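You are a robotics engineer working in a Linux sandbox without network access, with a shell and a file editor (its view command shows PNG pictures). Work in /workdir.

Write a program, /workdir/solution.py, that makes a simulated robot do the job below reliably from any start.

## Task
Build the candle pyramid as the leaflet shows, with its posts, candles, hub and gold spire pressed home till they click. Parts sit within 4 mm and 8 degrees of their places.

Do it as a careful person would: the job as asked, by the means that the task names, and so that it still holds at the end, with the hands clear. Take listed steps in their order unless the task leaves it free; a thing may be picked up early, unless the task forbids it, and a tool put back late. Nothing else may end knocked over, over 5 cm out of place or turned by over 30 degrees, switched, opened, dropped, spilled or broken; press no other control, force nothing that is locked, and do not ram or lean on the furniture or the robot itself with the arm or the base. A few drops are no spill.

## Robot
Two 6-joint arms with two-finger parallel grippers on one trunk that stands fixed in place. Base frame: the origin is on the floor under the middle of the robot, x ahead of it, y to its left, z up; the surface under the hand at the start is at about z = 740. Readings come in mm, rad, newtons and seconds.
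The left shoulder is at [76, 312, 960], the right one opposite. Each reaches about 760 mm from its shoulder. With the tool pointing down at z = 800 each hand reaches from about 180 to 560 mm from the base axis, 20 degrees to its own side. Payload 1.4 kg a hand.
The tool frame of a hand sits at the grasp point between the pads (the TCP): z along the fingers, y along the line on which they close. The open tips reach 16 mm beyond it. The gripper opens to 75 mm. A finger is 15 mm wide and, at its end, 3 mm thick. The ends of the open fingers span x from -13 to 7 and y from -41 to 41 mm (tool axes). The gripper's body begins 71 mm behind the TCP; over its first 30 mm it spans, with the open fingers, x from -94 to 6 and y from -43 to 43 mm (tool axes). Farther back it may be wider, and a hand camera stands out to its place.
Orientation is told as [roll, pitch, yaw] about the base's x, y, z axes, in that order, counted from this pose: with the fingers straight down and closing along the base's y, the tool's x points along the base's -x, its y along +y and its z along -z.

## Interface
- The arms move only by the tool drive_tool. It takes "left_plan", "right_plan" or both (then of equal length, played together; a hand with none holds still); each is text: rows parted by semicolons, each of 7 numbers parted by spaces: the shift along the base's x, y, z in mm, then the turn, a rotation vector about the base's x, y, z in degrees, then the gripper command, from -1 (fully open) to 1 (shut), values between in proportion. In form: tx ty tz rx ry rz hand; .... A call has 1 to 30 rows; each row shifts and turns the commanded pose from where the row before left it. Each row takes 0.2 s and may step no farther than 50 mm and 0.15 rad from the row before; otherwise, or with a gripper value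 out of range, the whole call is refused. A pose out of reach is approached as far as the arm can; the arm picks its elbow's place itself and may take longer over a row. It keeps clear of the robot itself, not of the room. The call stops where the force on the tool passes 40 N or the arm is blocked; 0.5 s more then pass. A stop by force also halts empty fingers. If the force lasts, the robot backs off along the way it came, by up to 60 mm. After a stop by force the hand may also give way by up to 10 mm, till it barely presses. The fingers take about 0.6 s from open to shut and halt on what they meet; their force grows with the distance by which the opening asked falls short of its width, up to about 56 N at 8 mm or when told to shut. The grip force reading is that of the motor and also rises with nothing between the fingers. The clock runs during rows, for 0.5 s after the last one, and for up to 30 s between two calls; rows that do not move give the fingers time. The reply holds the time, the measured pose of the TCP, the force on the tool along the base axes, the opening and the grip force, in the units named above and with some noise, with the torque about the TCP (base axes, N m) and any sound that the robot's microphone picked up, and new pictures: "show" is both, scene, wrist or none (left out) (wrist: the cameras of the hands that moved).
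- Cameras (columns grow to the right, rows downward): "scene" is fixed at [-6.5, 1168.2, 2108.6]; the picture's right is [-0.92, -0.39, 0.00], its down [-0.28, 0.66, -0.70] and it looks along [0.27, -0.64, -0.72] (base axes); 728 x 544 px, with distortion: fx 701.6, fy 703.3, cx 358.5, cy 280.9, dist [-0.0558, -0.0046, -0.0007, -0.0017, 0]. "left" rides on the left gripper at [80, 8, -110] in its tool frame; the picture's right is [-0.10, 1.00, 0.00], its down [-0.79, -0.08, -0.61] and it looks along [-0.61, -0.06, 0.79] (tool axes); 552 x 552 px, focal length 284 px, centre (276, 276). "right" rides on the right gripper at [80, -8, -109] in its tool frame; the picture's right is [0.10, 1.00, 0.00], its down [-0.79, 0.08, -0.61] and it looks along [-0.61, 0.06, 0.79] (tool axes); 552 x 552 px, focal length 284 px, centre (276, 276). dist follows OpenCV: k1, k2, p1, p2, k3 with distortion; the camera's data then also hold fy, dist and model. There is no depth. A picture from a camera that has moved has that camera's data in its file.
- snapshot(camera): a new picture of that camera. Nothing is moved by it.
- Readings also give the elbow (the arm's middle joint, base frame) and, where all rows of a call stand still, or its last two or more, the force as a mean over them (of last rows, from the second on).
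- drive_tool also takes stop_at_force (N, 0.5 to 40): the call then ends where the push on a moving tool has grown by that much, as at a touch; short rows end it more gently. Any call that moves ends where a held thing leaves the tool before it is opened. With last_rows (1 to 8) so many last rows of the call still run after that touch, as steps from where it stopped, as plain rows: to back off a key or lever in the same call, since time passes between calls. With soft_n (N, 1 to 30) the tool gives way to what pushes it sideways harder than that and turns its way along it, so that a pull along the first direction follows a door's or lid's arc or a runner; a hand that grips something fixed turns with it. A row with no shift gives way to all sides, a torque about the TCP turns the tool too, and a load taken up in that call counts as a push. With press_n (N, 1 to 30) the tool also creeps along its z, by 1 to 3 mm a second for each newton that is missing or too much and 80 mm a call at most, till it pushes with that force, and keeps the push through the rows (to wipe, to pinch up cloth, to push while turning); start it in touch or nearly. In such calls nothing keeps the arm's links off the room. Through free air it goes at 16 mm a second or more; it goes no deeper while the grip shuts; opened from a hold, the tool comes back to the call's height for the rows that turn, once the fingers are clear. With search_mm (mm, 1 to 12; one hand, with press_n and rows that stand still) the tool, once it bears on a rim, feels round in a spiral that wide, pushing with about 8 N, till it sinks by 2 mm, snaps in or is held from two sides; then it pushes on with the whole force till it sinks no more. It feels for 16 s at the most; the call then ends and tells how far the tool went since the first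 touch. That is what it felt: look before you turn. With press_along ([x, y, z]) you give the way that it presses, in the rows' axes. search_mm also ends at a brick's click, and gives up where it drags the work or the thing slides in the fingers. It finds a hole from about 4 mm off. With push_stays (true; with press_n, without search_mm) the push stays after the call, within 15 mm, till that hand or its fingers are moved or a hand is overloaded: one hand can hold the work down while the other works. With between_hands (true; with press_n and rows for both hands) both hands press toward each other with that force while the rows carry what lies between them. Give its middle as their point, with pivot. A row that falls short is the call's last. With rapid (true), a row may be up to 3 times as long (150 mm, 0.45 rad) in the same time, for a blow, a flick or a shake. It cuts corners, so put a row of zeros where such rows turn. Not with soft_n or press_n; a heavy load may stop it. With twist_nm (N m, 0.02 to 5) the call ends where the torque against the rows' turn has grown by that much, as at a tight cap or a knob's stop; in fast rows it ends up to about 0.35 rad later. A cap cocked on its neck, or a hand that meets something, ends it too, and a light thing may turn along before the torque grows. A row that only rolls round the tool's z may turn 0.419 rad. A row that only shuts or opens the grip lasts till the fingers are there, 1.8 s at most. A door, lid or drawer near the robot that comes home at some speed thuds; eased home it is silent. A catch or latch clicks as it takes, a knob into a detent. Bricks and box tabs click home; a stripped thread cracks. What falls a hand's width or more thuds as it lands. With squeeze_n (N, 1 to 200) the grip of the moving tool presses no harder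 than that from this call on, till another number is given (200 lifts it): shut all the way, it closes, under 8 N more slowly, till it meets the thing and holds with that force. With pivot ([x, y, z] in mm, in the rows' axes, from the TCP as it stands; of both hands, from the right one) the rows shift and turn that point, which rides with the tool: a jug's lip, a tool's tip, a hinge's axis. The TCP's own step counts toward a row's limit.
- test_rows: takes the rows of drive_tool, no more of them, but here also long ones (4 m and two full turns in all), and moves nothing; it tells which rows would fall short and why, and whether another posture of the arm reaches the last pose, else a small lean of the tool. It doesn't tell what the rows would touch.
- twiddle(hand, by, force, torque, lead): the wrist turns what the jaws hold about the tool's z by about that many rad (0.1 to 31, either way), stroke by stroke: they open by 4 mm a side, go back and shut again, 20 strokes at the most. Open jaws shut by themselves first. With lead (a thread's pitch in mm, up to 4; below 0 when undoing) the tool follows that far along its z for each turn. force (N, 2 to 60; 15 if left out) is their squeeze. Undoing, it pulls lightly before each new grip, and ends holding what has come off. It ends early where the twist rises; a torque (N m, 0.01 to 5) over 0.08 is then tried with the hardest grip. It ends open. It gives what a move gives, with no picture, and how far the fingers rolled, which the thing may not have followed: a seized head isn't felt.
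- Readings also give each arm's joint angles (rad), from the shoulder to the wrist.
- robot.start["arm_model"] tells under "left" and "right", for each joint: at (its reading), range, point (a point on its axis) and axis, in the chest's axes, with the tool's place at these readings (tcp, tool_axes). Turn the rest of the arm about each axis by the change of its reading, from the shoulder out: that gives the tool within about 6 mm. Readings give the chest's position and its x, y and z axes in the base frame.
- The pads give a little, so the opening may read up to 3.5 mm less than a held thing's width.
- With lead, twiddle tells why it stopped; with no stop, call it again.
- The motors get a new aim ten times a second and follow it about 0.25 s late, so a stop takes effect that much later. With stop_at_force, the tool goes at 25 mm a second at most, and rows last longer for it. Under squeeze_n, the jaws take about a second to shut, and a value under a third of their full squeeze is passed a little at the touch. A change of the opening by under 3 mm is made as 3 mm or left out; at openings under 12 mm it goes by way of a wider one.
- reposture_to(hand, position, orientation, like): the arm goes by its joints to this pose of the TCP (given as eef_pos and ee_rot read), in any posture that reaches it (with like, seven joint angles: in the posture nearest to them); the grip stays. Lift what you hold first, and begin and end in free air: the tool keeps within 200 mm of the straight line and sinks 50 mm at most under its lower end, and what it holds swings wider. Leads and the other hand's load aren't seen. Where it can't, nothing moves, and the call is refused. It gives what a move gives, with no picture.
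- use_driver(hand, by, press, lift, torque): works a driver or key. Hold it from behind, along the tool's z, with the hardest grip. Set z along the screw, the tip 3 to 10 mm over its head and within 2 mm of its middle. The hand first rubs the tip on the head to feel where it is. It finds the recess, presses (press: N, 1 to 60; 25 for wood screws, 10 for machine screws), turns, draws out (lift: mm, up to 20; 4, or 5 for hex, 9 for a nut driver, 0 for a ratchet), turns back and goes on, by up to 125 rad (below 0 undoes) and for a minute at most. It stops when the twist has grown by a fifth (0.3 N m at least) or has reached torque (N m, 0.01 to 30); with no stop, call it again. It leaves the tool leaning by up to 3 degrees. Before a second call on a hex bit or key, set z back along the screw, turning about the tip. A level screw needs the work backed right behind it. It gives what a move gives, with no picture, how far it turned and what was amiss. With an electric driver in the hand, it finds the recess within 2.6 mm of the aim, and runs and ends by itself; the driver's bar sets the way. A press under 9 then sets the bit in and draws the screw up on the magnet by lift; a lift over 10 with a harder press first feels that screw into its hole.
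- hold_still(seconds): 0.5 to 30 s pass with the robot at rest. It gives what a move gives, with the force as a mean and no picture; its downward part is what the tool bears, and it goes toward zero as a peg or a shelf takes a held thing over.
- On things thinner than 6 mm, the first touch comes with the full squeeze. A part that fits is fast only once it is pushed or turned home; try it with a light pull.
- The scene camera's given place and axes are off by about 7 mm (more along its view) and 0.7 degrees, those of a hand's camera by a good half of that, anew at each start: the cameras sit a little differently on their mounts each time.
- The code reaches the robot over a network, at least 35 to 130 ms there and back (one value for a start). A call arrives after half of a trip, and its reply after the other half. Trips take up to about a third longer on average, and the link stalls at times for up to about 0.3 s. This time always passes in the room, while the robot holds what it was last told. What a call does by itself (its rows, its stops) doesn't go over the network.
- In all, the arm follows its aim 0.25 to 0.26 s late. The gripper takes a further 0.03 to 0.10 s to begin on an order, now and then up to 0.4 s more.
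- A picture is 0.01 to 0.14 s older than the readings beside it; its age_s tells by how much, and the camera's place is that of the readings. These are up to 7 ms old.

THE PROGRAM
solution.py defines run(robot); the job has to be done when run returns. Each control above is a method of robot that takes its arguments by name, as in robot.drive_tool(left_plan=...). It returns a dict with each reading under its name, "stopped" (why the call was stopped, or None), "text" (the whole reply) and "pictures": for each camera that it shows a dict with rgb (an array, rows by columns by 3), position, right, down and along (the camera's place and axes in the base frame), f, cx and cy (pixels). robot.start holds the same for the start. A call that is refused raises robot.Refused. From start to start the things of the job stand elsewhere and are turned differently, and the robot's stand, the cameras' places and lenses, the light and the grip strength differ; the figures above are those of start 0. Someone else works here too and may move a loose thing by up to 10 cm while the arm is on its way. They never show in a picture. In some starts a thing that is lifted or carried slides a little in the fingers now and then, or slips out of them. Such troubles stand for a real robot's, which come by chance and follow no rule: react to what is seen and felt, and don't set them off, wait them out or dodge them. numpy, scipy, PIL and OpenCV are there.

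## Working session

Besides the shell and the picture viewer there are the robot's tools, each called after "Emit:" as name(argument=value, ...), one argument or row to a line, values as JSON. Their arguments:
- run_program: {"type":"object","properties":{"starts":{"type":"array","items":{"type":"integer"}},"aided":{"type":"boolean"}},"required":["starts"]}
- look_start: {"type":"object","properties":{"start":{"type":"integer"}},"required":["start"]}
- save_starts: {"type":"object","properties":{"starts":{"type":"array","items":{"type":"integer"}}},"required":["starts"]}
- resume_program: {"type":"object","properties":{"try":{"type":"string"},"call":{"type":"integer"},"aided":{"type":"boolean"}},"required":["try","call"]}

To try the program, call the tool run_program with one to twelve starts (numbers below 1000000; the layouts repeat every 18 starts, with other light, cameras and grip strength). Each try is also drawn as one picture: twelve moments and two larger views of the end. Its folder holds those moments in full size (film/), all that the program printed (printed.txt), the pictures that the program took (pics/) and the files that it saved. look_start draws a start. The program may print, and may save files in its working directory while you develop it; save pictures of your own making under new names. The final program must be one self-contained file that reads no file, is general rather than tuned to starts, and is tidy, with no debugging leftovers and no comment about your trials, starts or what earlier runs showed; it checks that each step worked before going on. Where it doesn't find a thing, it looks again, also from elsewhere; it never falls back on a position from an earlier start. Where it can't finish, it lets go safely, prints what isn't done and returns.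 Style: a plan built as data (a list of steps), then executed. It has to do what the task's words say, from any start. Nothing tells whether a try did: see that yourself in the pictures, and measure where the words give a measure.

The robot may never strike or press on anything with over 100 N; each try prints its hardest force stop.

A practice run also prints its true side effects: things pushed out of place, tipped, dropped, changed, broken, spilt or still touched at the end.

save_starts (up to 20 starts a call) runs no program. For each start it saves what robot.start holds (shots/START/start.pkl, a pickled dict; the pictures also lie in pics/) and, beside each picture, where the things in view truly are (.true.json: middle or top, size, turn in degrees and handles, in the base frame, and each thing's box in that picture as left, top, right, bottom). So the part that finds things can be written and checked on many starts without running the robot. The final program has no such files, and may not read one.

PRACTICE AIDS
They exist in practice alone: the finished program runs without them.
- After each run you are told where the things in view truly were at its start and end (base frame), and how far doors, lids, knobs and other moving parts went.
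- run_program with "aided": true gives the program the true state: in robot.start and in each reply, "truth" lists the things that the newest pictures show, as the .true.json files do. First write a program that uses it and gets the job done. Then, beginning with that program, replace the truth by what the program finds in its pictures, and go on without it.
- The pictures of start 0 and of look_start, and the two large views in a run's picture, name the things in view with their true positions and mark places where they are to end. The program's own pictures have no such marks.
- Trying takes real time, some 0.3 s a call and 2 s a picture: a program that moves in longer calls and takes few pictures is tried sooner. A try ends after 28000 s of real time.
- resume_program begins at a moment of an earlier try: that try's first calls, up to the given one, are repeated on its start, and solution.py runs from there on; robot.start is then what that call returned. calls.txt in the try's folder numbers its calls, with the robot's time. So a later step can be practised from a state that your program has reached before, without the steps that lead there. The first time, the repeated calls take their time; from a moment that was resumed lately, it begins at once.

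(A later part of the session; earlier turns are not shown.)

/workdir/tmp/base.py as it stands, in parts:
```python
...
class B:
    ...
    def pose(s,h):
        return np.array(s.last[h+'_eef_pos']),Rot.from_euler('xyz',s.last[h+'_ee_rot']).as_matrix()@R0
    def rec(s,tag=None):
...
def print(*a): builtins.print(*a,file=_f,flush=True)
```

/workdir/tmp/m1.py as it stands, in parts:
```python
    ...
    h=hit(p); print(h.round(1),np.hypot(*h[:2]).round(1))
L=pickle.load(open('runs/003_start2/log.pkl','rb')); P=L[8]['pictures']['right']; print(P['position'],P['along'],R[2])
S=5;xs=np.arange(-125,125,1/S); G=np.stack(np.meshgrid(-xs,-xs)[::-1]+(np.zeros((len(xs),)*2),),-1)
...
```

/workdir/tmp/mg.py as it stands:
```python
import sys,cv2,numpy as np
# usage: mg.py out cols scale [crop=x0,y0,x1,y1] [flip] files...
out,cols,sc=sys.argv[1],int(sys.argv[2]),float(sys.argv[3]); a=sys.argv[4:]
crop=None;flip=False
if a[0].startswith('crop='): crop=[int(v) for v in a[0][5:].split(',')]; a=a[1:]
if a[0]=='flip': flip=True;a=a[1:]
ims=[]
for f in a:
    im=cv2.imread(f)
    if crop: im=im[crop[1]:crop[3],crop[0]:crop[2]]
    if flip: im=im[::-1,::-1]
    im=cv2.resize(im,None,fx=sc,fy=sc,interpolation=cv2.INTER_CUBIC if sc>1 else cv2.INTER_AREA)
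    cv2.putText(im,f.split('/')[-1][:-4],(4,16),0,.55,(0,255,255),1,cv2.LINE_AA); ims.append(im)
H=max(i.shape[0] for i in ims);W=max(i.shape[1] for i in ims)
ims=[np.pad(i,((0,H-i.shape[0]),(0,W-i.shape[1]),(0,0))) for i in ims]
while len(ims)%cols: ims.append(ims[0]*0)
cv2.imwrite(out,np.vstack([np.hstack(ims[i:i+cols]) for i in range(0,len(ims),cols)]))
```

View /workdir/tmp/b.png

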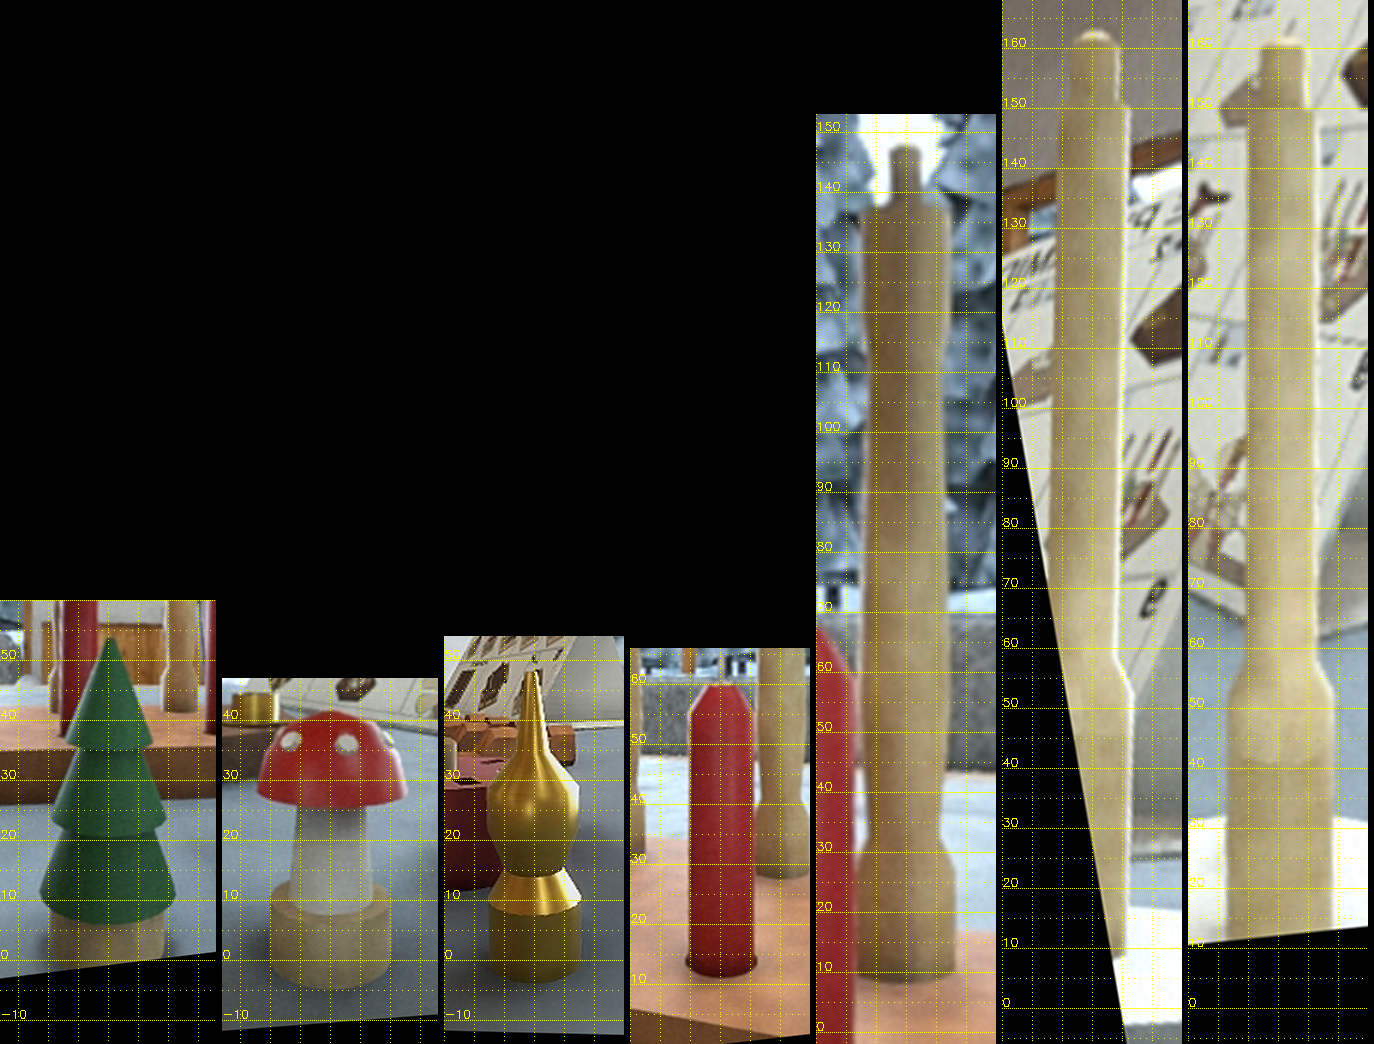

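View /workdir/tmp/c.png

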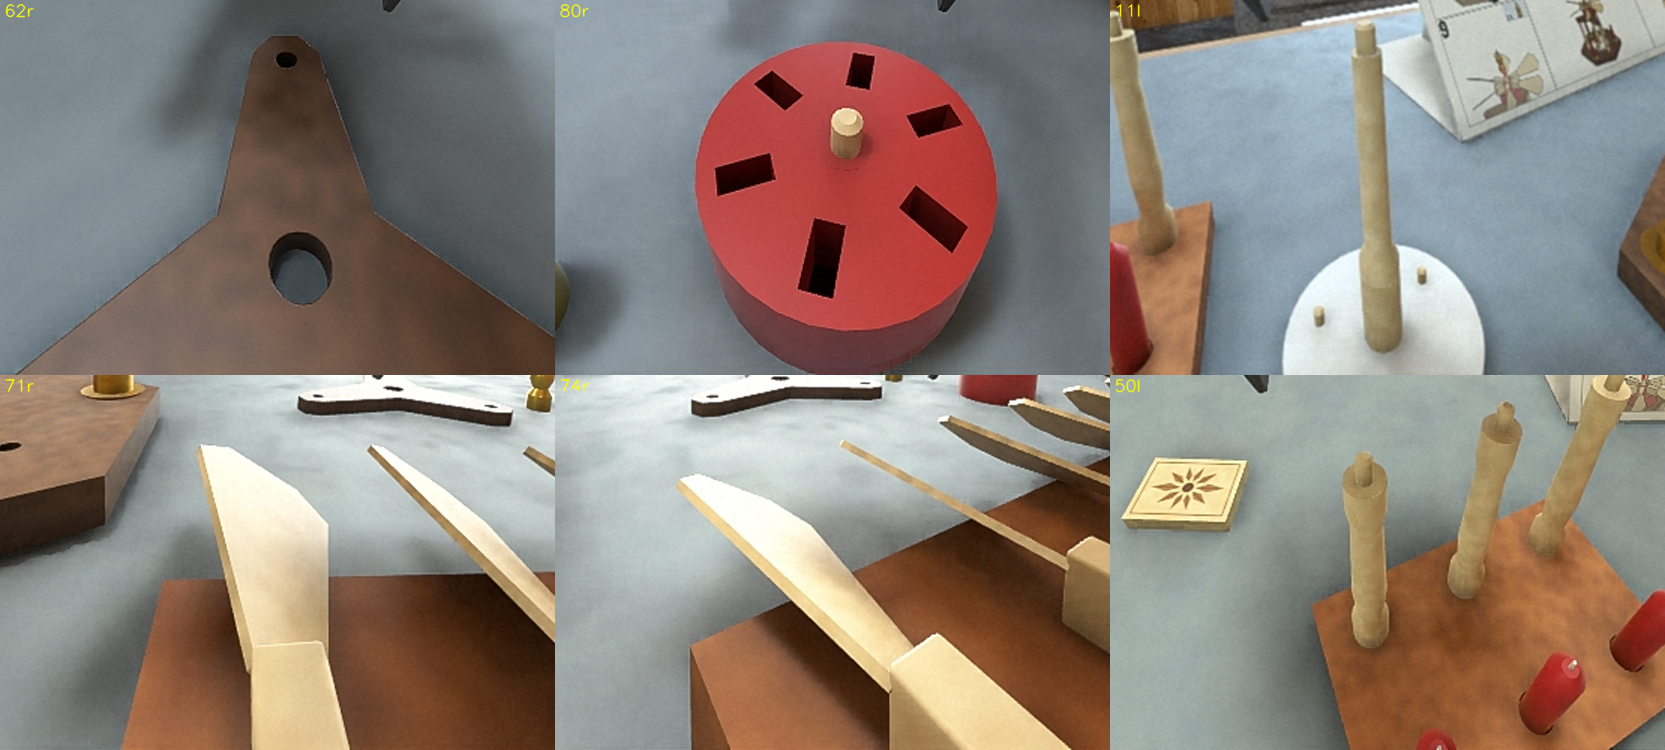

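```bash
cd /workdir; mkdir -p src
cat > src/00_head.py <<'E'
"""Builds the candle pyramid of the leaflet with two arms.

Every part is a small solid model that is fitted to the edges in the hand cameras' pictures. One
Kalman filter holds the places of all parts and the errors of both arms. The job is the list PLAN:
each step finds its part, picks it, sets it in its seat and checks that it sits.
Lengths are in mm, angles in rad unless a name says otherwise, poses are 4 x 4 matrices.
"""
import cv2
import numpy as np
from scipy.spatial import ConvexHull

TABLE = 740.0
UP = np.array([0.0, 0.0, 1.0])
DEG = np.pi / 180
HANDS = ("left", "right")
OTHER_HAND = {"left": "right", "right": "left"}


# ---------------------------------------------------------------- poses

def turn(vector):
    return cv2.Rodrigues(np.asarray(vector, float))[0]


def turn_vector(R):
    skew = np.array([R[2, 1] - R[1, 2], R[0, 2] - R[2, 0], R[1, 0] - R[0, 1]]) / 2
    sine, cosine = np.linalg.norm(skew), (np.trace(R) - 1) / 2
    if sine < 1e-6:
        return skew if cosine > 0 else cv2.Rodrigues(np.array(R))[0].ravel()
    return skew * np.arctan2(sine, cosine) / sine


def pose(position=(0, 0, 0), R=None):
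    T = np.eye(4)
    T[:3, 3] = position
    if R is not None:
        T[:3, :3] = R
    return T


def at(x, y, z, yaw=0.0):
    return pose((x, y, z), turn(UP * yaw))


def inverse(T):
    return pose(-T[:3, :3].T @ T[:3, 3], T[:3, :3].T)


def carry(T, points):
    return np.asarray(points, float) @ T[:3, :3].T + T[:3, 3]


def shifted(T, shift):
    return pose(T[:3, 3] + shift, T[:3, :3])


def nudge(six):
    """The pose of a small shift (first three) and turn (last three)."""
    return pose(six[:3], turn(six[3:]))


def gap_between(A, B):
    """Shift and turn from pose A to pose B, in the base frame's axes."""
    return np.r_[B[:3, 3] - A[:3, 3], turn_vector(B[:3, :3] @ A[:3, :3].T)]


def moved(T, six):
    return pose(T[:3, 3] + six[:3], turn(six[3:]) @ T[:3, :3])


def heading(T):
    return np.arctan2(T[1, 0], T[0, 0])


def wrap(angle, period=2 * np.pi):
    return (angle + period / 2) % period - period / 2


def ring(radius, count, first=0.0):
    angles = first + 2 * np.pi * np.arange(count) / count
    return radius * np.c_[np.cos(angles), np.sin(angles)]


def unit(vectors):
    return vectors / np.maximum(np.linalg.norm(vectors, axis=-1, keepdims=True), 1e-9)

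E
cat > tmp/solid.py <<'E'

# ---------------------------------------------------------------- solid models

ROOM, CLOTH, WALNUT, CHERRY, MAPLE, BRASS, RED, GREEN, WHITE, HOLE, STEEL, GRIPPER = range(12)
FACES = 26


class Solid:
    """Convex pieces that rays are cast at, with points along the edges that may show in a picture."""

    def __init__(self):
        self.planes, self.corners, self.materials = [], [], []
        self.points, self.tangents, self.cones = [], [], []

    def piece(self, material, corners):
        corners = np.asarray(corners, float)
        planes = np.unique(ConvexHull(corners).equations.round(5), axis=0)
        self.planes.append(planes[np.arange(FACES) % len(planes)])
        low, high = corners.min(0), corners.max(0)
        self.corners.append([np.where([k & 1, k & 2, k & 4], high, low) for k in range(8)])
        self.materials.append(material)
        return self

    def line(self, a, b):
        a, b = np.asarray(a, float), np.asarray(b, float)
        length = np.linalg.norm(b - a)
        count = int(max(2, round(length / (2.5 if length < 40 else 5))))
        self.points += [a + (b - a) * (k + 0.5) / count for k in range(count)]
        self.tangents += [(b - a) / length] * count

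    def slab(self, material, bottom, top):
        """A convex body between two like outlines."""
        self.piece(material, np.vstack([bottom, top]))
        for k in range(len(bottom)):
            self.line(bottom[k - 1], bottom[k])
            self.line(top[k - 1], top[k])
            if np.linalg.norm(np.subtract(top[k], bottom[k])) > 4:
                self.line(bottom[k], top[k])
        return self

    def prism(self, material, outline, low, high, place=np.eye(4)):
        bottom, top = (carry(place, np.c_[outline, [z] * len(outline)]) for z in (low, high))
        return self.slab(material, bottom, top)

    def block(self, material, x, y, z, place=np.eye(4)):
        outline = [(x[0], y[0]), (x[1], y[0]), (x[1], y[1]), (x[0], y[1])]
        return self.prism(material, outline, z[0], z[1], place)

    def lathe(self, material, profile, centre=(0, 0)):
        """A turned body; the profile lists (height, radius) from below."""
        middle = np.r_[centre, 0.0]
        for (z0, r0), (z1, r1) in zip(profile, profile[1:]):
            if z1 <= z0:
                continue
            sides = 24 if max(r0, r1) > 14 else 12
            rims = [np.c_[ring(r * (1 + 3.3 / sides ** 2), sides), [z] * sides] for z, r in ((z0, r0), (z1, r1))]
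            self.piece(material, np.vstack(rims) + middle)
            count = int(max(1, round((z1 - z0) / 2.5)))
            if z1 - z0 > 1.4:
                self.cones += [(*centre, z0 + (z1 - z0) * s, r0 + (r1 - r0) * s, (r1 - r0) / (z1 - z0))
                               for s in (np.arange(count) + 0.5) / count]
        for z, r in profile:
            around = ring(1.0, int(np.clip(2.4 * r, 10, 64)))
            self.points += list(middle + np.c_[r * around, [z] * len(around)])
            self.tangents += list(np.c_[-around[:, 1], around[:, 0], 0 * around[:, 0]])
        return self

    def hole(self, radius, height, centre=(0, 0)):
        return self.lathe(HOLE, [(height - 0.1, radius), (height + 0.05, radius)], centre)

    def done(self):
        for name in ("planes", "corners", "materials", "points", "tangents", "cones"):
            setattr(self, name, np.array(getattr(self, name)))
        return self

    def edges(self, eye):
        """Points and directions of the sharp edges and of the outlines as seen from the eye."""
        if not len(self.cones):
            return self.points, self.tangents
        x, y, z, r, slope = self.cones.T
        toward = np.arctan2(eye[1] - y, eye[0] - x)
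        cosine = (r + slope * (eye[2] - z)) / np.hypot(eye[0] - x, eye[1] - y)
        points, tangents = [self.points], [self.tangents]
        for side in (1, -1):
            angle = toward + side * np.arccos(np.clip(cosine, -1, 1))
            c, s, shows = np.cos(angle), np.sin(angle), np.abs(cosine) < 1
            points.append(np.c_[x + r * c, y + r * s, z][shows])
            tangents.append(unit(np.c_[slope * c, slope * s, np.ones_like(c)])[shows])
        return np.vstack(points), np.vstack(tangents)

E
cat > tmp/geom.py <<'E'
# parametrised geometry for the offline fit
P0=dict(
 bT=18,bH=66,bHr=4.1,bC=88,bF=17.5,bFh=1.2,bCr=10.5,bCh=13,bWr=8,bWh=3,bPr=3,
 tD=8,tS=9,tS1=52,tS2=58,tR=5.7,tR1=150,tT=4,tP=30,tPr=2.5,tPh=16,
 pL=12,pTr=3.8,pA=9,pA1=16,pB1=23,pB=6.7,pC1=55,pC=7.5,pD1=98,pD=6.5,pE1=108,pE=8,pE2=126,pU=3,
 cR=7,c1=57,c2=64,c2r=3,
 fP=10,f0=12,f0r=12,f1=25,f1a=7,f1r=10,f2=38,f2a=5,f2r=7.5,f3r=.6,
 mP=10,m0=12,m0r=7,m1=29,m1r=5.5,m2=34,m2r=11.3,m3=39,m3r=6.5,
 sR=7.5,s1=11,s2=16,s2r=4.5,s3=22,s3r=7,s4=26,s4r=7.5,s5=31,s5r=5.5,s6=35,s6r=2.5,s7=48,s7r=.8,
 hR=28,hH=24,hPr=3,hS0=13,hS1=25,hSw=2.7,
 kN=22,kX=72,kW=12.5,kT=79,kTw=5.5,kHr=3.7,kCr=7,
 rX0=-30,rX1=30,rY=140,rH=20,qX0=-50,qX1=50,qY=82,qH=20,
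 vX0=-9,vX1=14,vW=4.5,vH=18,vT=6,vTw=2.2,vL=16,vA=-35,vB=8,vZ=9,vb0=13,vw0=7,vb1=70,vw1=20,vb2=83,vw2=6,vt=1.2)
def build(p,only=None):
    g=type('g',(),p); S={}
    def want(n): return only is None or n in only
    if want('base'):
        s=Solid().prism(WALNUT,ring(115,6),0,g.bT)
        for c in ring(g.bH,3): s.hole(g.bHr,g.bT,c)
        for c in ring(g.bC,3,np.pi/3): s.lathe(BRASS,[(g.bT,g.bF),(g.bT+g.bFh,g.bF),(g.bT+g.bFh,g.bCr),(g.bT+g.bCh,g.bCr)],c)
        s.lathe(BRASS,[(g.bT,g.bWr),(g.bT+g.bWh,g.bWr)]).lathe(STEEL,[(g.bT+g.bWh,g.bPr),(62,g.bPr),(64,g.bPr-1.5)])
        S['base']=s
    if want('turntable'):
        s=Solid().lathe(WHITE,[(0,46),(g.tD,46)]).lathe(MAPLE,[(g.tD,g.tS),(g.tS1,g.tS),(g.tS2,g.tR),(g.tR1,g.tR),(g.tR1,g.tT),(161,g.tT),(162,g.tT-1)])
        for c in ring(g.tP,3,np.pi/3): s.lathe(MAPLE,[(g.tD,g.tPr),(g.tPh-1,g.tPr),(g.tPh,g.tPr-1)],c)
        S['turntable']=s
    if want('post'): S['post']=Solid().lathe(MAPLE,[(-g.pL,g.pTr-1),(1-g.pL,g.pTr),(0,g.pTr),(0,g.pA),(g.pA1,g.pA),(g.pB1,g.pB),(g.pC1,g.pC),(g.pD1,g.pD),(g.pE1,g.pE),(g.pE2,g.pE),(g.pE2,g.pU),(146-g.pL,g.pU),(147-g.pL,g.pU-1)])
    if want('candle'): S['candle']=Solid().lathe(RED,[(0,g.cR),(g.c1,g.cR),(g.c2,g.c2r)])
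    if want('fir'): S['fir']=Solid().lathe(MAPLE,[(0,g.fP),(g.f0,g.fP)]).lathe(GREEN,[(g.f0,g.f0r),(g.f1,g.f1a),(g.f1,g.f1r),(g.f2,g.f2a),(g.f2,g.f2r),(54,g.f3r)])
    if want('toadstool'): S['toadstool']=Solid().lathe(MAPLE,[(0,g.mP),(g.m0,g.mP)]).lathe(WHITE,[(g.m0,g.m0r),(g.m1,g.m1r)]).lathe(RED,[(g.m1,12.5),(g.m2,g.m2r),(g.m3,g.m3r),(41,1)])
    if want('spire'): S['spire']=Solid().lathe(BRASS,[(0,g.sR),(g.s1,g.sR),(g.s2,g.s2r),(g.s3,g.s3r),(g.s4,g.s4r),(g.s5,g.s5r),(g.s6,g.s6r),(g.s7,g.s7r)])
    if want('hub'):
        s=Solid().lathe(RED,[(0,g.hR),(g.hH,g.hR)]).lathe(MAPLE,[(g.hH,g.hPr),(31,g.hPr),(32,g.hPr-1)])
        for k in range(6): s.block(HOLE,(g.hS0,g.hS1),(-g.hSw,g.hSw),(g.hH-.1,g.hH+.05),at(0,0,0,k*np.pi/3))
        S['hub']=s
    if want('crown'):
        s=Solid(); n=(g.kN/2,g.kN*.866)
        for k in range(3): s.prism(WALNUT,[(0,0),(n[0],-n[1]),(g.kX,-g.kW),(g.kT,-g.kTw),(g.kT,g.kTw),(g.kX,g.kW),n],0,10,at(0,0,0,k*2*np.pi/3))
        for c in ring(66,3): s.hole(g.kHr,10,c)
        s.hole(g.kCr,10); S['crown']=s
    if want('vane rack'): S['vane rack']=Solid().block(CHERRY,(g.rX0,g.rX1),(-g.rY,g.rY),(0,g.rH))
    if want('post rack'): S['post rack']=Solid().block(CHERRY,(g.qX0,g.qX1),(-g.qY,g.qY),(0,g.qH))
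    if want('vane'):
        s=Solid().block(MAPLE,(g.vX0,g.vX1),(-g.vW,g.vW),(0,g.vH)).block(MAPLE,(-g.vT,g.vT),(-g.vTw,g.vTw),(-g.vL,0))
        s.prism(MAPLE,[(g.vb0,-g.vw0),(g.vb1,-g.vw1),(g.vb2,-g.vw2),(g.vb2,g.vw2),(g.vb1,g.vw1),(g.vb0,g.vw0)],-g.vt,g.vt,pose((0,0,g.vZ),turn([0,-g.vB*DEG,0])@turn([-g.vA*DEG,0,0])))
        S['vane']=s
    return {k:v.done() for k,v in S.items()}
E
cat > tmp/vis.py <<'E'

# ---------------------------------------------------------------- pictures

def colour_space(rgb, cloth):
    """Redness, yellowness and brightness, each as a logarithm and relative to the table cloth."""
    r, g, b = np.moveaxis(np.log((rgb + 10.0) / (cloth + 10.0), dtype=np.float32), -1, 0)
    return np.stack([r - g, g - b, (r + 2 * g + b) / 4], -1)


def likeness(colours, material):
    """The density of these colours on things of that material."""
    total = 0.0
    for weight, mean, whiten in COLOUR_MODEL[material]:
        z = (colours - mean) @ whiten
        total = total + weight * (1 + np.einsum("...i,...i", z, z) / 6) ** -4.5
    return total


class View:
    """A picture and the lens that took it. The camera's pose is passed in, as it is refined."""

    def __init__(self, picture):
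        self.rgb = picture["rgb"].astype(np.float32)
        self.focal = np.array([picture["f"], picture.get("fy", picture["f"])])
        self.centre = np.array([picture["cx"], picture["cy"]]) - 0.5
        self.bend = picture.get("dist", (0.0, 0.0))[:2]
        self.size = np.array(self.rgb.shape[1::-1])
        u, _, vt = np.linalg.svd(np.c_[picture["right"], picture["down"], picture["along"]])
        self.pose = pose(picture["position"], u @ vt)
        self.cloth = np.array([135.0, 145.0, 150.0], np.float32)
        self.layout = []

    def project(self, points):
        local = (points - self.pose[:3, 3]) @ self.pose[:3, :3]
        flat = local[..., :2] / np.maximum(local[..., 2:], 1.0)
        if self.bend[0]:
            r2 = np.minimum((flat ** 2).sum(-1, keepdims=True), 1.5)
            flat = flat * (1 + self.bend[0] * r2 + self.bend[1] * r2 ** 2)
        return flat * self.focal + self.centre, local[..., 2]

    def inside(self, pixels, margin=2):
        return ((pixels > margin) & (pixels < self.size - 1 - margin)).all(-1)

    def rays(self, pixels):
        flat = (pixels - self.centre) / self.focal
        return np.c_[flat, np.ones(len(flat))] @ self.pose[:3, :3].T

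    def sample(self, pixels):
        pixels = pixels.astype(np.float32)
        return cv2.remap(self.rgb, pixels[..., 0], pixels[..., 1], cv2.INTER_CUBIC, borderMode=cv2.BORDER_REPLICATE).clip(0)

    def arrange(self, solids):
        """Notes where each piece of these (solid, pose) pairs falls in the picture."""
        self.layout = []
        for solid, T in solids:
            pixels, depth = self.project(carry(T, solid.corners))
            low, high = pixels.min(1), pixels.max(1)
            shows = (depth.max(1) > 5) & (high > 0).all(1) & (low < self.size).all(1)
            if shows.any():
                eye = carry(inverse(T), self.pose[:3, 3])
                planes = solid.planes[shows]
                heights = planes[..., :3] @ eye + planes[..., 3]
                normals = planes[..., :3] @ T[:3, :3].T
                self.layout.append((low[shows], high[shows], normals, heights, solid.materials[shows]))
        self.layout = [np.concatenate(column).astype(np.float32) for column in zip(*self.layout)]

    def cast(self, pixels):
        """Depth and material of what the model shows at these pixels."""
        rays, eye = self.rays(pixels), self.pose[:3, 3]
        depth = np.where(rays[:, 2] < -1e-3, (TABLE - eye[2]) / np.minimum(rays[:, 2], -1e-3), 1e5)
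        spot = eye + rays * depth[:, None]
        on_cloth = (np.abs(spot[:, 0] - 480) < 190) & (np.abs(spot[:, 1]) < 560)
        material = np.where(on_cloth, CLOTH, ROOM)
        if self.layout:
            low, high, normals, heights, materials = self.layout
            u, v = pixels[:, :1], pixels[:, 1:]
            ray, piece = np.nonzero((u > low[:, 0]) & (u < high[:, 0]) & (v > low[:, 1]) & (v < high[:, 1]))
            slope = np.einsum("nkj,nj->nk", normals[piece], rays[ray].astype(np.float32))
            crossing = -heights[piece] / np.where(np.abs(slope) < 1e-7, 1e-7, slope)
            enter = np.where(slope <= -1e-7, crossing, 0).max(1)
            leave = np.where(slope > -1e-7, crossing, np.inf).min(1)
            hits = np.flatnonzero((enter < leave) & (enter < depth[ray]))
            hits = hits[np.argsort(-enter[hits])]
            depth[ray[hits]], material[ray[hits]] = enter[hits], materials[piece[hits]]
        return depth, material

    def balance(self):
        """Takes the cloth's colour from where the model shows bare table."""
        grid = np.mgrid[8:self.size[0] - 8:14, 8:self.size[1] - 8:14].reshape(2, -1).T
        colours = self.rgb[grid[:, 1], grid[:, 0]][self.cast(grid.astype(float))[1] == CLOTH]
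        colours = colours[(colours[:, 2] > 0.92 * colours[:, 0]) & (colours[:, 1] > 70) & (colours[:, 2] < 235)]
        if len(colours) > 20:
            self.cloth = np.median(colours, 0)

    def outline(self, solid, T):
        """The solid's visible edge points, their pixels and normals, and the materials on both sides."""
        points, tangents = solid.edges(carry(inverse(T), self.pose[:3, 3]))
        points, tangents = carry(T, points), tangents @ T[:3, :3].T
        pixels, depth = self.project(points)
        along = self.project(points + tangents)[0] - pixels
        keep = self.inside(pixels, 4) & (depth > 20) & (np.linalg.norm(along, axis=1) * depth > 0.2 * self.focal[0])
        keep = np.flatnonzero(keep)
        keep = keep[np.unique((pixels[keep] // 2.5) @ (1, 1000), return_index=True)[1]]
        points, pixels, depth, normals = points[keep], pixels[keep], depth[keep], unit(along[keep])[:, ::-1] * (1, -1)
        near, material = self.cast(np.vstack([pixels + k * normals for k in (-0.6, 0.6, -2.2, 2.2)]))
        near, material = near.reshape(4, -1), material.reshape(4, -1)
        nearest = np.minimum(near[0], near[1])
        keep = (np.abs(nearest - depth) < 2.5 + 0.012 * depth) & (material[0] != material[1])
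        keep &= (material[0] == material[2]) & (material[1] == material[3])
        return points[keep], pixels[keep], normals[keep], material[:2, keep].T

    def edge_scores(self, pixels, normals, materials, reach):
        """How much each spot along each normal, in half pixels, looks like the expected edge."""
        offsets = np.arange(-reach - 3, reach + 3.1, 0.5)
        line = pixels[:, None] + offsets[:, None] * normals[:, None]
        aside = 0.7 * normals[:, None, ::-1] * (1, -1)
        rgb = (self.sample(line + aside) + self.sample(line - aside)) / 2
        colours = colour_space(rgb, self.cloth)
        like = np.empty((2,) + colours.shape[:2], np.float32)
        for side in (0, 1):
            for material in np.unique(materials[:, side]):
                rows = materials[:, side] == material
                like[side, rows] = likeness(colours[rows], material)
        share = like / (like.sum(0) + 0.01)
        count = len(offsets) - 12
        before = sum(share[0, :, k:k + count] for k in (0, 1, 2, 3)) / 4
        after = sum(share[1, :, k:k + count] for k in (9, 10, 11, 12)) / 4
        step = np.linalg.norm(rgb[:, 2:] - rgb[:, :-2], axis=-1)
        left, middle, right = (step[:, k:k + count] for k in (4, 5, 6))
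        crest = (middle >= left) & (middle > right)
        exact = offsets[6:-6] + 0.25 * (right - left) / np.maximum(2 * middle - left - right, 1e-3) * crest
        return exact, crest * before * after * middle / (middle + 10)

    def edge_jacobian(self, points, normals):
        """Pixels that each edge point goes along its normal for a mm along each base axis."""
        local = (points - self.pose[:3, 3]) @ self.pose[:3, :3]
        scaled = normals * self.focal / local[:, 2:]
        return np.c_[scaled, -(scaled * local[:, :2]).sum(1) / local[:, 2]] @ self.pose[:3, :3].T


def pick_edges(offsets, scores, expected, spread):
    """For each line the likeliest edge near the expected offset, and how far to trust it."""
    odds = scores / (1 + ((offsets - expected[:, None]) / spread[:, None]) ** 2 / 3) ** 2
    best = odds.argmax(1)
    rows = np.arange(len(best))
    return offsets[rows, best], odds[rows, best] / (odds.sum(1) + 0.08)

E
cat > tmp/off.py <<'E'
import pickle,sys,time
for f in ('src/00_head.py','tmp/solid.py','tmp/geom.py','tmp/vis.py'): exec(open('/workdir/'+f).read())
import os,json
def cm(*comps):
    return [(np.float32(w/np.prod(s)/15.7),np.float32(m),np.float32(np.diag(1/np.array(s)))) for w,m,s in comps]
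COLOUR_MODEL={ROOM:cm((1,(.05,.1,0),(.25,.3,.7))),CLOTH:cm((1,(0,0,-.1),(.04,.05,.35))),WALNUT:cm((1,(.38,.3,-.55),(.12,.12,.4))),CHERRY:cm((1,(.55,.5,-.35),(.15,.18,.4))),
 MAPLE:cm((1,(.2,.38,.05),(.07,.14,.35))),BRASS:cm((1,(.35,1,-.3),(.15,.35,.5))),RED:cm((1,(1.1,.1,-.7),(.3,.15,.4))),GREEN:cm((1,(-.5,.45,-.9),(.2,.2,.4))),
 WHITE:cm((1,(.08,.07,.4),(.04,.06,.2))),HOLE:cm((1,(.3,.15,-1.7),(.3,.2,.4))),STEEL:cm((1,(.15,.1,-.1),(.15,.15,.6))),GRIPPER:cm((1,(.04,0,-.9),(.06,.06,.45)))}
if os.path.exists('/workdir/tmp/colours.pkl'): COLOUR_MODEL.update(pickle.load(open('/workdir/tmp/colours.pkl','rb')))
if os.path.exists('/workdir/tmp/P.json'): P0.update(json.load(open('/workdir/tmp/P.json')))
def crude_hand(gap):
    s=Solid().piece(GRIPPER,[(x,y,z) for x in(-94,10) for y in (-50,50) for z in (-65,-130)])
    for sg in (1,-1): s.piece(GRIPPER,[(x,sg*(gap/2+y),z) for x,y,z in [(-3,-2,17),(9,-2,17),(-3,6,17),(9,6,17),(-90,-2,-65),(10,-2,-65),(10,30,-65),(-90,20,-65)]])
    return s.done()
def tool_of(l,h):
    r,p,y=l[h+'_ee_rot']; return pose(l[h+'_eef_pos'],turn([0,0,y])@turn([0,p,0])@turn([r,0,0])@np.diag([-1.,1,-1]))
def fit_cam(v,solids,extra,sig=(15,.1),reaches=(40,16,6,4)):
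    """free camera, fixed things"""
    T0=v.pose.copy(); Pi=np.diag(1/np.repeat(sig,3)**2); ex=[(s,inverse(T0)@T) for s,T in extra]
    for reach in reaches:
        v.arrange(solids+[(s,v.pose@T) for s,T in ex]); v.balance()
        o=[v.outline(s,T) for s,T in solids]; pts,px,n,m=[np.concatenate(c) for c in zip(*o)]
        if len(pts)<10: return None
        off,sc=v.edge_scores(px,n,m,reach); g=v.edge_jacobian(pts,n); J=-np.c_[g,np.cross(pts-v.pose[:3,3],g)]
        d=np.zeros(6); e=gap_between(T0,v.pose)
        for sp in np.geomspace(reach/2,max(.5,reach/12),6):
            r,w=pick_edges(off,sc,J@d,np.full(len(pts),sp)); W=w/(sp*sp*2)
            d=np.linalg.solve(J.T@(J*W[:,None])+Pi,J.T@(W*r)-Pi@e)
        v.pose=moved(v.pose,d)
    return dict(pts=pts,px=px,n=n,m=m,r=r-J@d,w=w,J=J,d=d)
def draw(v,solids,extra=(),sc=2,res=None):
    im=cv2.resize(v.rgb.astype('u1')[:,:,::-1],None,fx=sc,fy=sc,interpolation=cv2.INTER_CUBIC)
    v.arrange(list(solids)+list(extra))
    for s,T in solids:
        for p in v.outline(s,T)[1]:
            q=((p+.5)*sc-.5)*16; cv2.circle(im,tuple(int(x) for x in q),12,(255,0,255),-1,cv2.LINE_AA,4)
    return im[::-1,::-1].copy()
E
cat > tmp/t1.py <<'E'
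exec(open('tmp/off.py').read())
S=build(P0); H=crude_hand(75)
out={}
for run in ('005_start1','005_start15','005_start11'):
  L=pickle.load(open(f'runs/{run}/log.pkl','rb')); ims=[]; corr={h:np.eye(4) for h in HANDS}
  for i,l in enumerate(L):
    if l.get('tag') not in ('cal','small'): continue
    (h,p),=l['pictures'].items(); t=[t for t in l['truth'] if 'base' in t['name']][0]
    B=at(*t['centre'][:2],740,(t['yaw']+90)*DEG); v=View(p); T0=v.pose.copy(); tool=tool_of(l,h)
    v.pose=T0@corr[h]; t0=time.time()
    f=fit_cam(v,[(S['base'],B)],[(H,v.pose@inverse(T0)@tool)])
    if f is None: continue
    q=f['w'].mean(); e=gap_between(T0,v.pose)
    if q>.45: corr[h]=inverse(T0)@v.pose; out[run,i]=(h,v.pose,q)
    if i%6==0 or q<.45: print(run,i,h,len(f['w']),'q %.2f rms %.2f'%(q,np.sqrt((f['w']*f['r']**2).sum()/f['w'].sum())),e[:3].round(1),(e[3:]/DEG).round(1),round(time.time()-t0,2))
    if i%15==0: ims.append(draw(v,[(S['base'],B)])[500:,150:950])
  if run=='005_start1': cv2.imwrite('tmp/a.png',np.vstack([np.hstack(ims[:2]),np.hstack(ims[-2:])]))
pickle.dump(out,open('tmp/cams.pkl','wb'))
E
python3 tmp/t1.py
```

```text
005_start1 6 left 275 q 0.68 rms 0.55 [ 3.3  9.7 -6.5] [1.2 2.7 0.3] 0.03
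005_start1 12 left 260 q 0.62 rms 0.54 [ 2.2  8.9 -6.9] [0.9 2.5 0.3] 0.03
005_start1 18 left 216 q 0.67 rms 0.46 [ 1.8  7.3 -4.4] [1.2 2.4 0.6] 0.03
005_start1 24 left 300 q 0.72 rms 0.54 [ 2.6  8.  -5.5] [0.8 2.5 0.5] 0.03
005_start1 30 left 258 q 0.72 rms 0.43 [  3.7   9.5 -11.3] [1.9 2.1 0.1] 0.03
005_start1 36 left 296 q 0.61 rms 0.52 [ 3.2  9.1 -7.6] [0.5 2.3 0.3] 0.03
005_start1 42 left 321 q 0.70 rms 0.52 [ 0.5 11.8 -7.7] [0.4 2.3 0.8] 0.03
005_start1 48 right 288 q 0.71 rms 0.40 [-8.4 -6.1  3.3] [ 0.2  2.6 -1.2] 0.03
005_start1 54 right 320 q 0.73 rms 0.34 [-6.5 -2.1  5. ] [ 0.2  2.5 -1.4] 0.03
005_start1 60 right 287 q 0.68 rms 0.46 [-8.7 -8.5  2.3] [-0.1  2.5 -0.8] 0.03
005_start1 66 right 242 q 0.73 rms 0.43 [ -4.2 -10.8   4.4] [-0.4  2.4 -1.2] 0.03
005_start1 72 right 294 q 0.72 rms 0.45 [ -7.2 -11.2   1.1] [ 0.2  2.2 -1.4] 0.03
005_start1 78 right 322 q 0.72 rms 0.39 [-8.8 -5.3  2.9] [ 0.5  2.4 -1.2] 0.03
005_start1 84 right 294 q 0.75 rms 0.35 [-8.3 -8.9 -0.1] [ 0.6  2.6 -1.1] 0.04
005_start15 6 left 310 q 0.70 rms 0.46 [-16.8 -16.2  -5.5] [-5.6 -2.7  4.2] 0.03
005_start15 12 left 305 q 0.73 rms 0.45 [-19.1 -12.2   1.7] [-6.7 -6.4  4.7] 0.03
005_start15 15 left 302 q 0.13 rms 0.44 [  1.7 -28.  -34. ] [-5.5 -2.7  1.9] 0.04
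005_start15 17 left 316 q 0.07 rms 0.46 [-24.2  -7.1 -19.1] [-3.4 -3.7  2.9] 0.04
005_start15 18 left 262 q 0.09 rms 0.60 [-42.   -0.3   2.9] [-2.4 -0.1  1.7] 0.03
005_start15 20 left 286 q 0.10 rms 0.65 [-12.3  15.7 -63.5] [-9.9 -1.7 -1.7] 0.03
005_start15 24 left 299 q 0.75 rms 0.46 [-23.9   1.2  -8.5] [-3.6 -2.8  4.9] 0.03
005_start15 30 left 283 q 0.72 rms 0.44 [-21.1  -8.4  -5.8] [-4.1 -2.1  4. ] 0.03
005_start15 36 left 311 q 0.12 rms 0.48 [-20.2 -21.8 -67.9] [  2.1 -13.7  -2.3] 0.03
005_start15 42 left 285 q 0.71 rms 0.40 [-19.5 -10.6  -3.7] [-5.  -2.1  3.5] 0.03
005_start15 48 right 310 q 0.74 rms 0.35 [-1.5 -4.   2.3] [-1.6  2.2 -1.1] 0.03
005_start15 54 right 304 q 0.72 rms 0.39 [ 0.9 -2.5  4.8] [-2.2  1.6 -0.8] 0.03
005_start15 60 right 283 q 0.74 rms 0.39 [2.1 1.1 5.3] [-2.   1.7 -0.7] 0.03
005_start15 66 right 302 q 0.75 rms 0.35 [-0.1 -1.8  4.9] [-1.7  2.7 -0.6] 0.03
005_start15 72 right 290 q 0.75 rms 0.31 [ 3.6 -1.3  1.9] [-3.   0.9 -0.9] 0.03
005_start15 78 right 310 q 0.72 rms 0.36 [ 1.5 -4.3  1.1] [-2.3  1.4 -1.1] 0.04
005_start15 84 right 238 q 0.72 rms 0.36 [-0.1 -3.   1.6] [-1.7  1.6 -1.2] 0.03
005_start11 6 left 294 q 0.74 rms 0.42 [  3.6   6.3 -11.4] [ 2.7 -1.1 -1.3] 0.03
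005_start11 12 left 220 q 0.72 rms 0.41 [ 2.   0.6 -8.8] [ 2.1 -0.9 -1.7] 0.02
005_start11 18 left 296 q 0.70 rms 0.41 [  1.5   4.4 -12.2] [ 2.4 -1.1 -1.7] 0.03
005_start11 24 left 224 q 0.72 rms 0.37 [  1.2   1.5 -10.9] [ 2.6 -1.1 -1. ] 0.03
005_start11 30 left 214 q 0.69 rms 0.45 [ 2.9  0.2 -5.6] [ 2.5 -0.5 -1.6] 0.02
005_start11 36 left 262 q 0.72 rms 0.41 [  2.8   4.5 -11.1] [ 2.4 -0.8 -1.6] 0.03
005_start11 42 left 265 q 0.73 rms 0.42 [  1.1   2.8 -12. ] [ 2.1 -1.  -1.6] 0.03
005_start11 48 right 223 q 0.70 rms 0.41 [-12.6   0.5  -1.7] [ 0.6 -2.3 -3.1] 0.02
005_start11 54 right 189 q 0.74 rms 0.30 [-10.8   1.4  -1.9] [ 0.1 -1.9 -2.5] 0.02
005_start11 60 right 264 q 0.74 rms 0.42 [-11.1   4.6  -4.9] [ 1.3 -2.2 -2.6] 0.03
005_start11 66 right 245 q 0.75 rms 0.45 [-12.3   6.9  -5.7] [-0.5 -2.9 -2.3] 0.02
005_start11 72 right 311 q 0.72 rms 0.41 [-8.1 -4.8 -2.3] [-0.4 -1.1 -2.4] 0.03
005_start11 78 right 224 q 0.68 rms 0.51 [-9.7  6.4 -5.1] [ 1.2 -2.5 -2.7] 0.02
005_start11 84 right 247 q 0.75 rms 0.36 [-10.4   6.   -6.3] [ 1.3 -2.9 -2.5] 0.03
```

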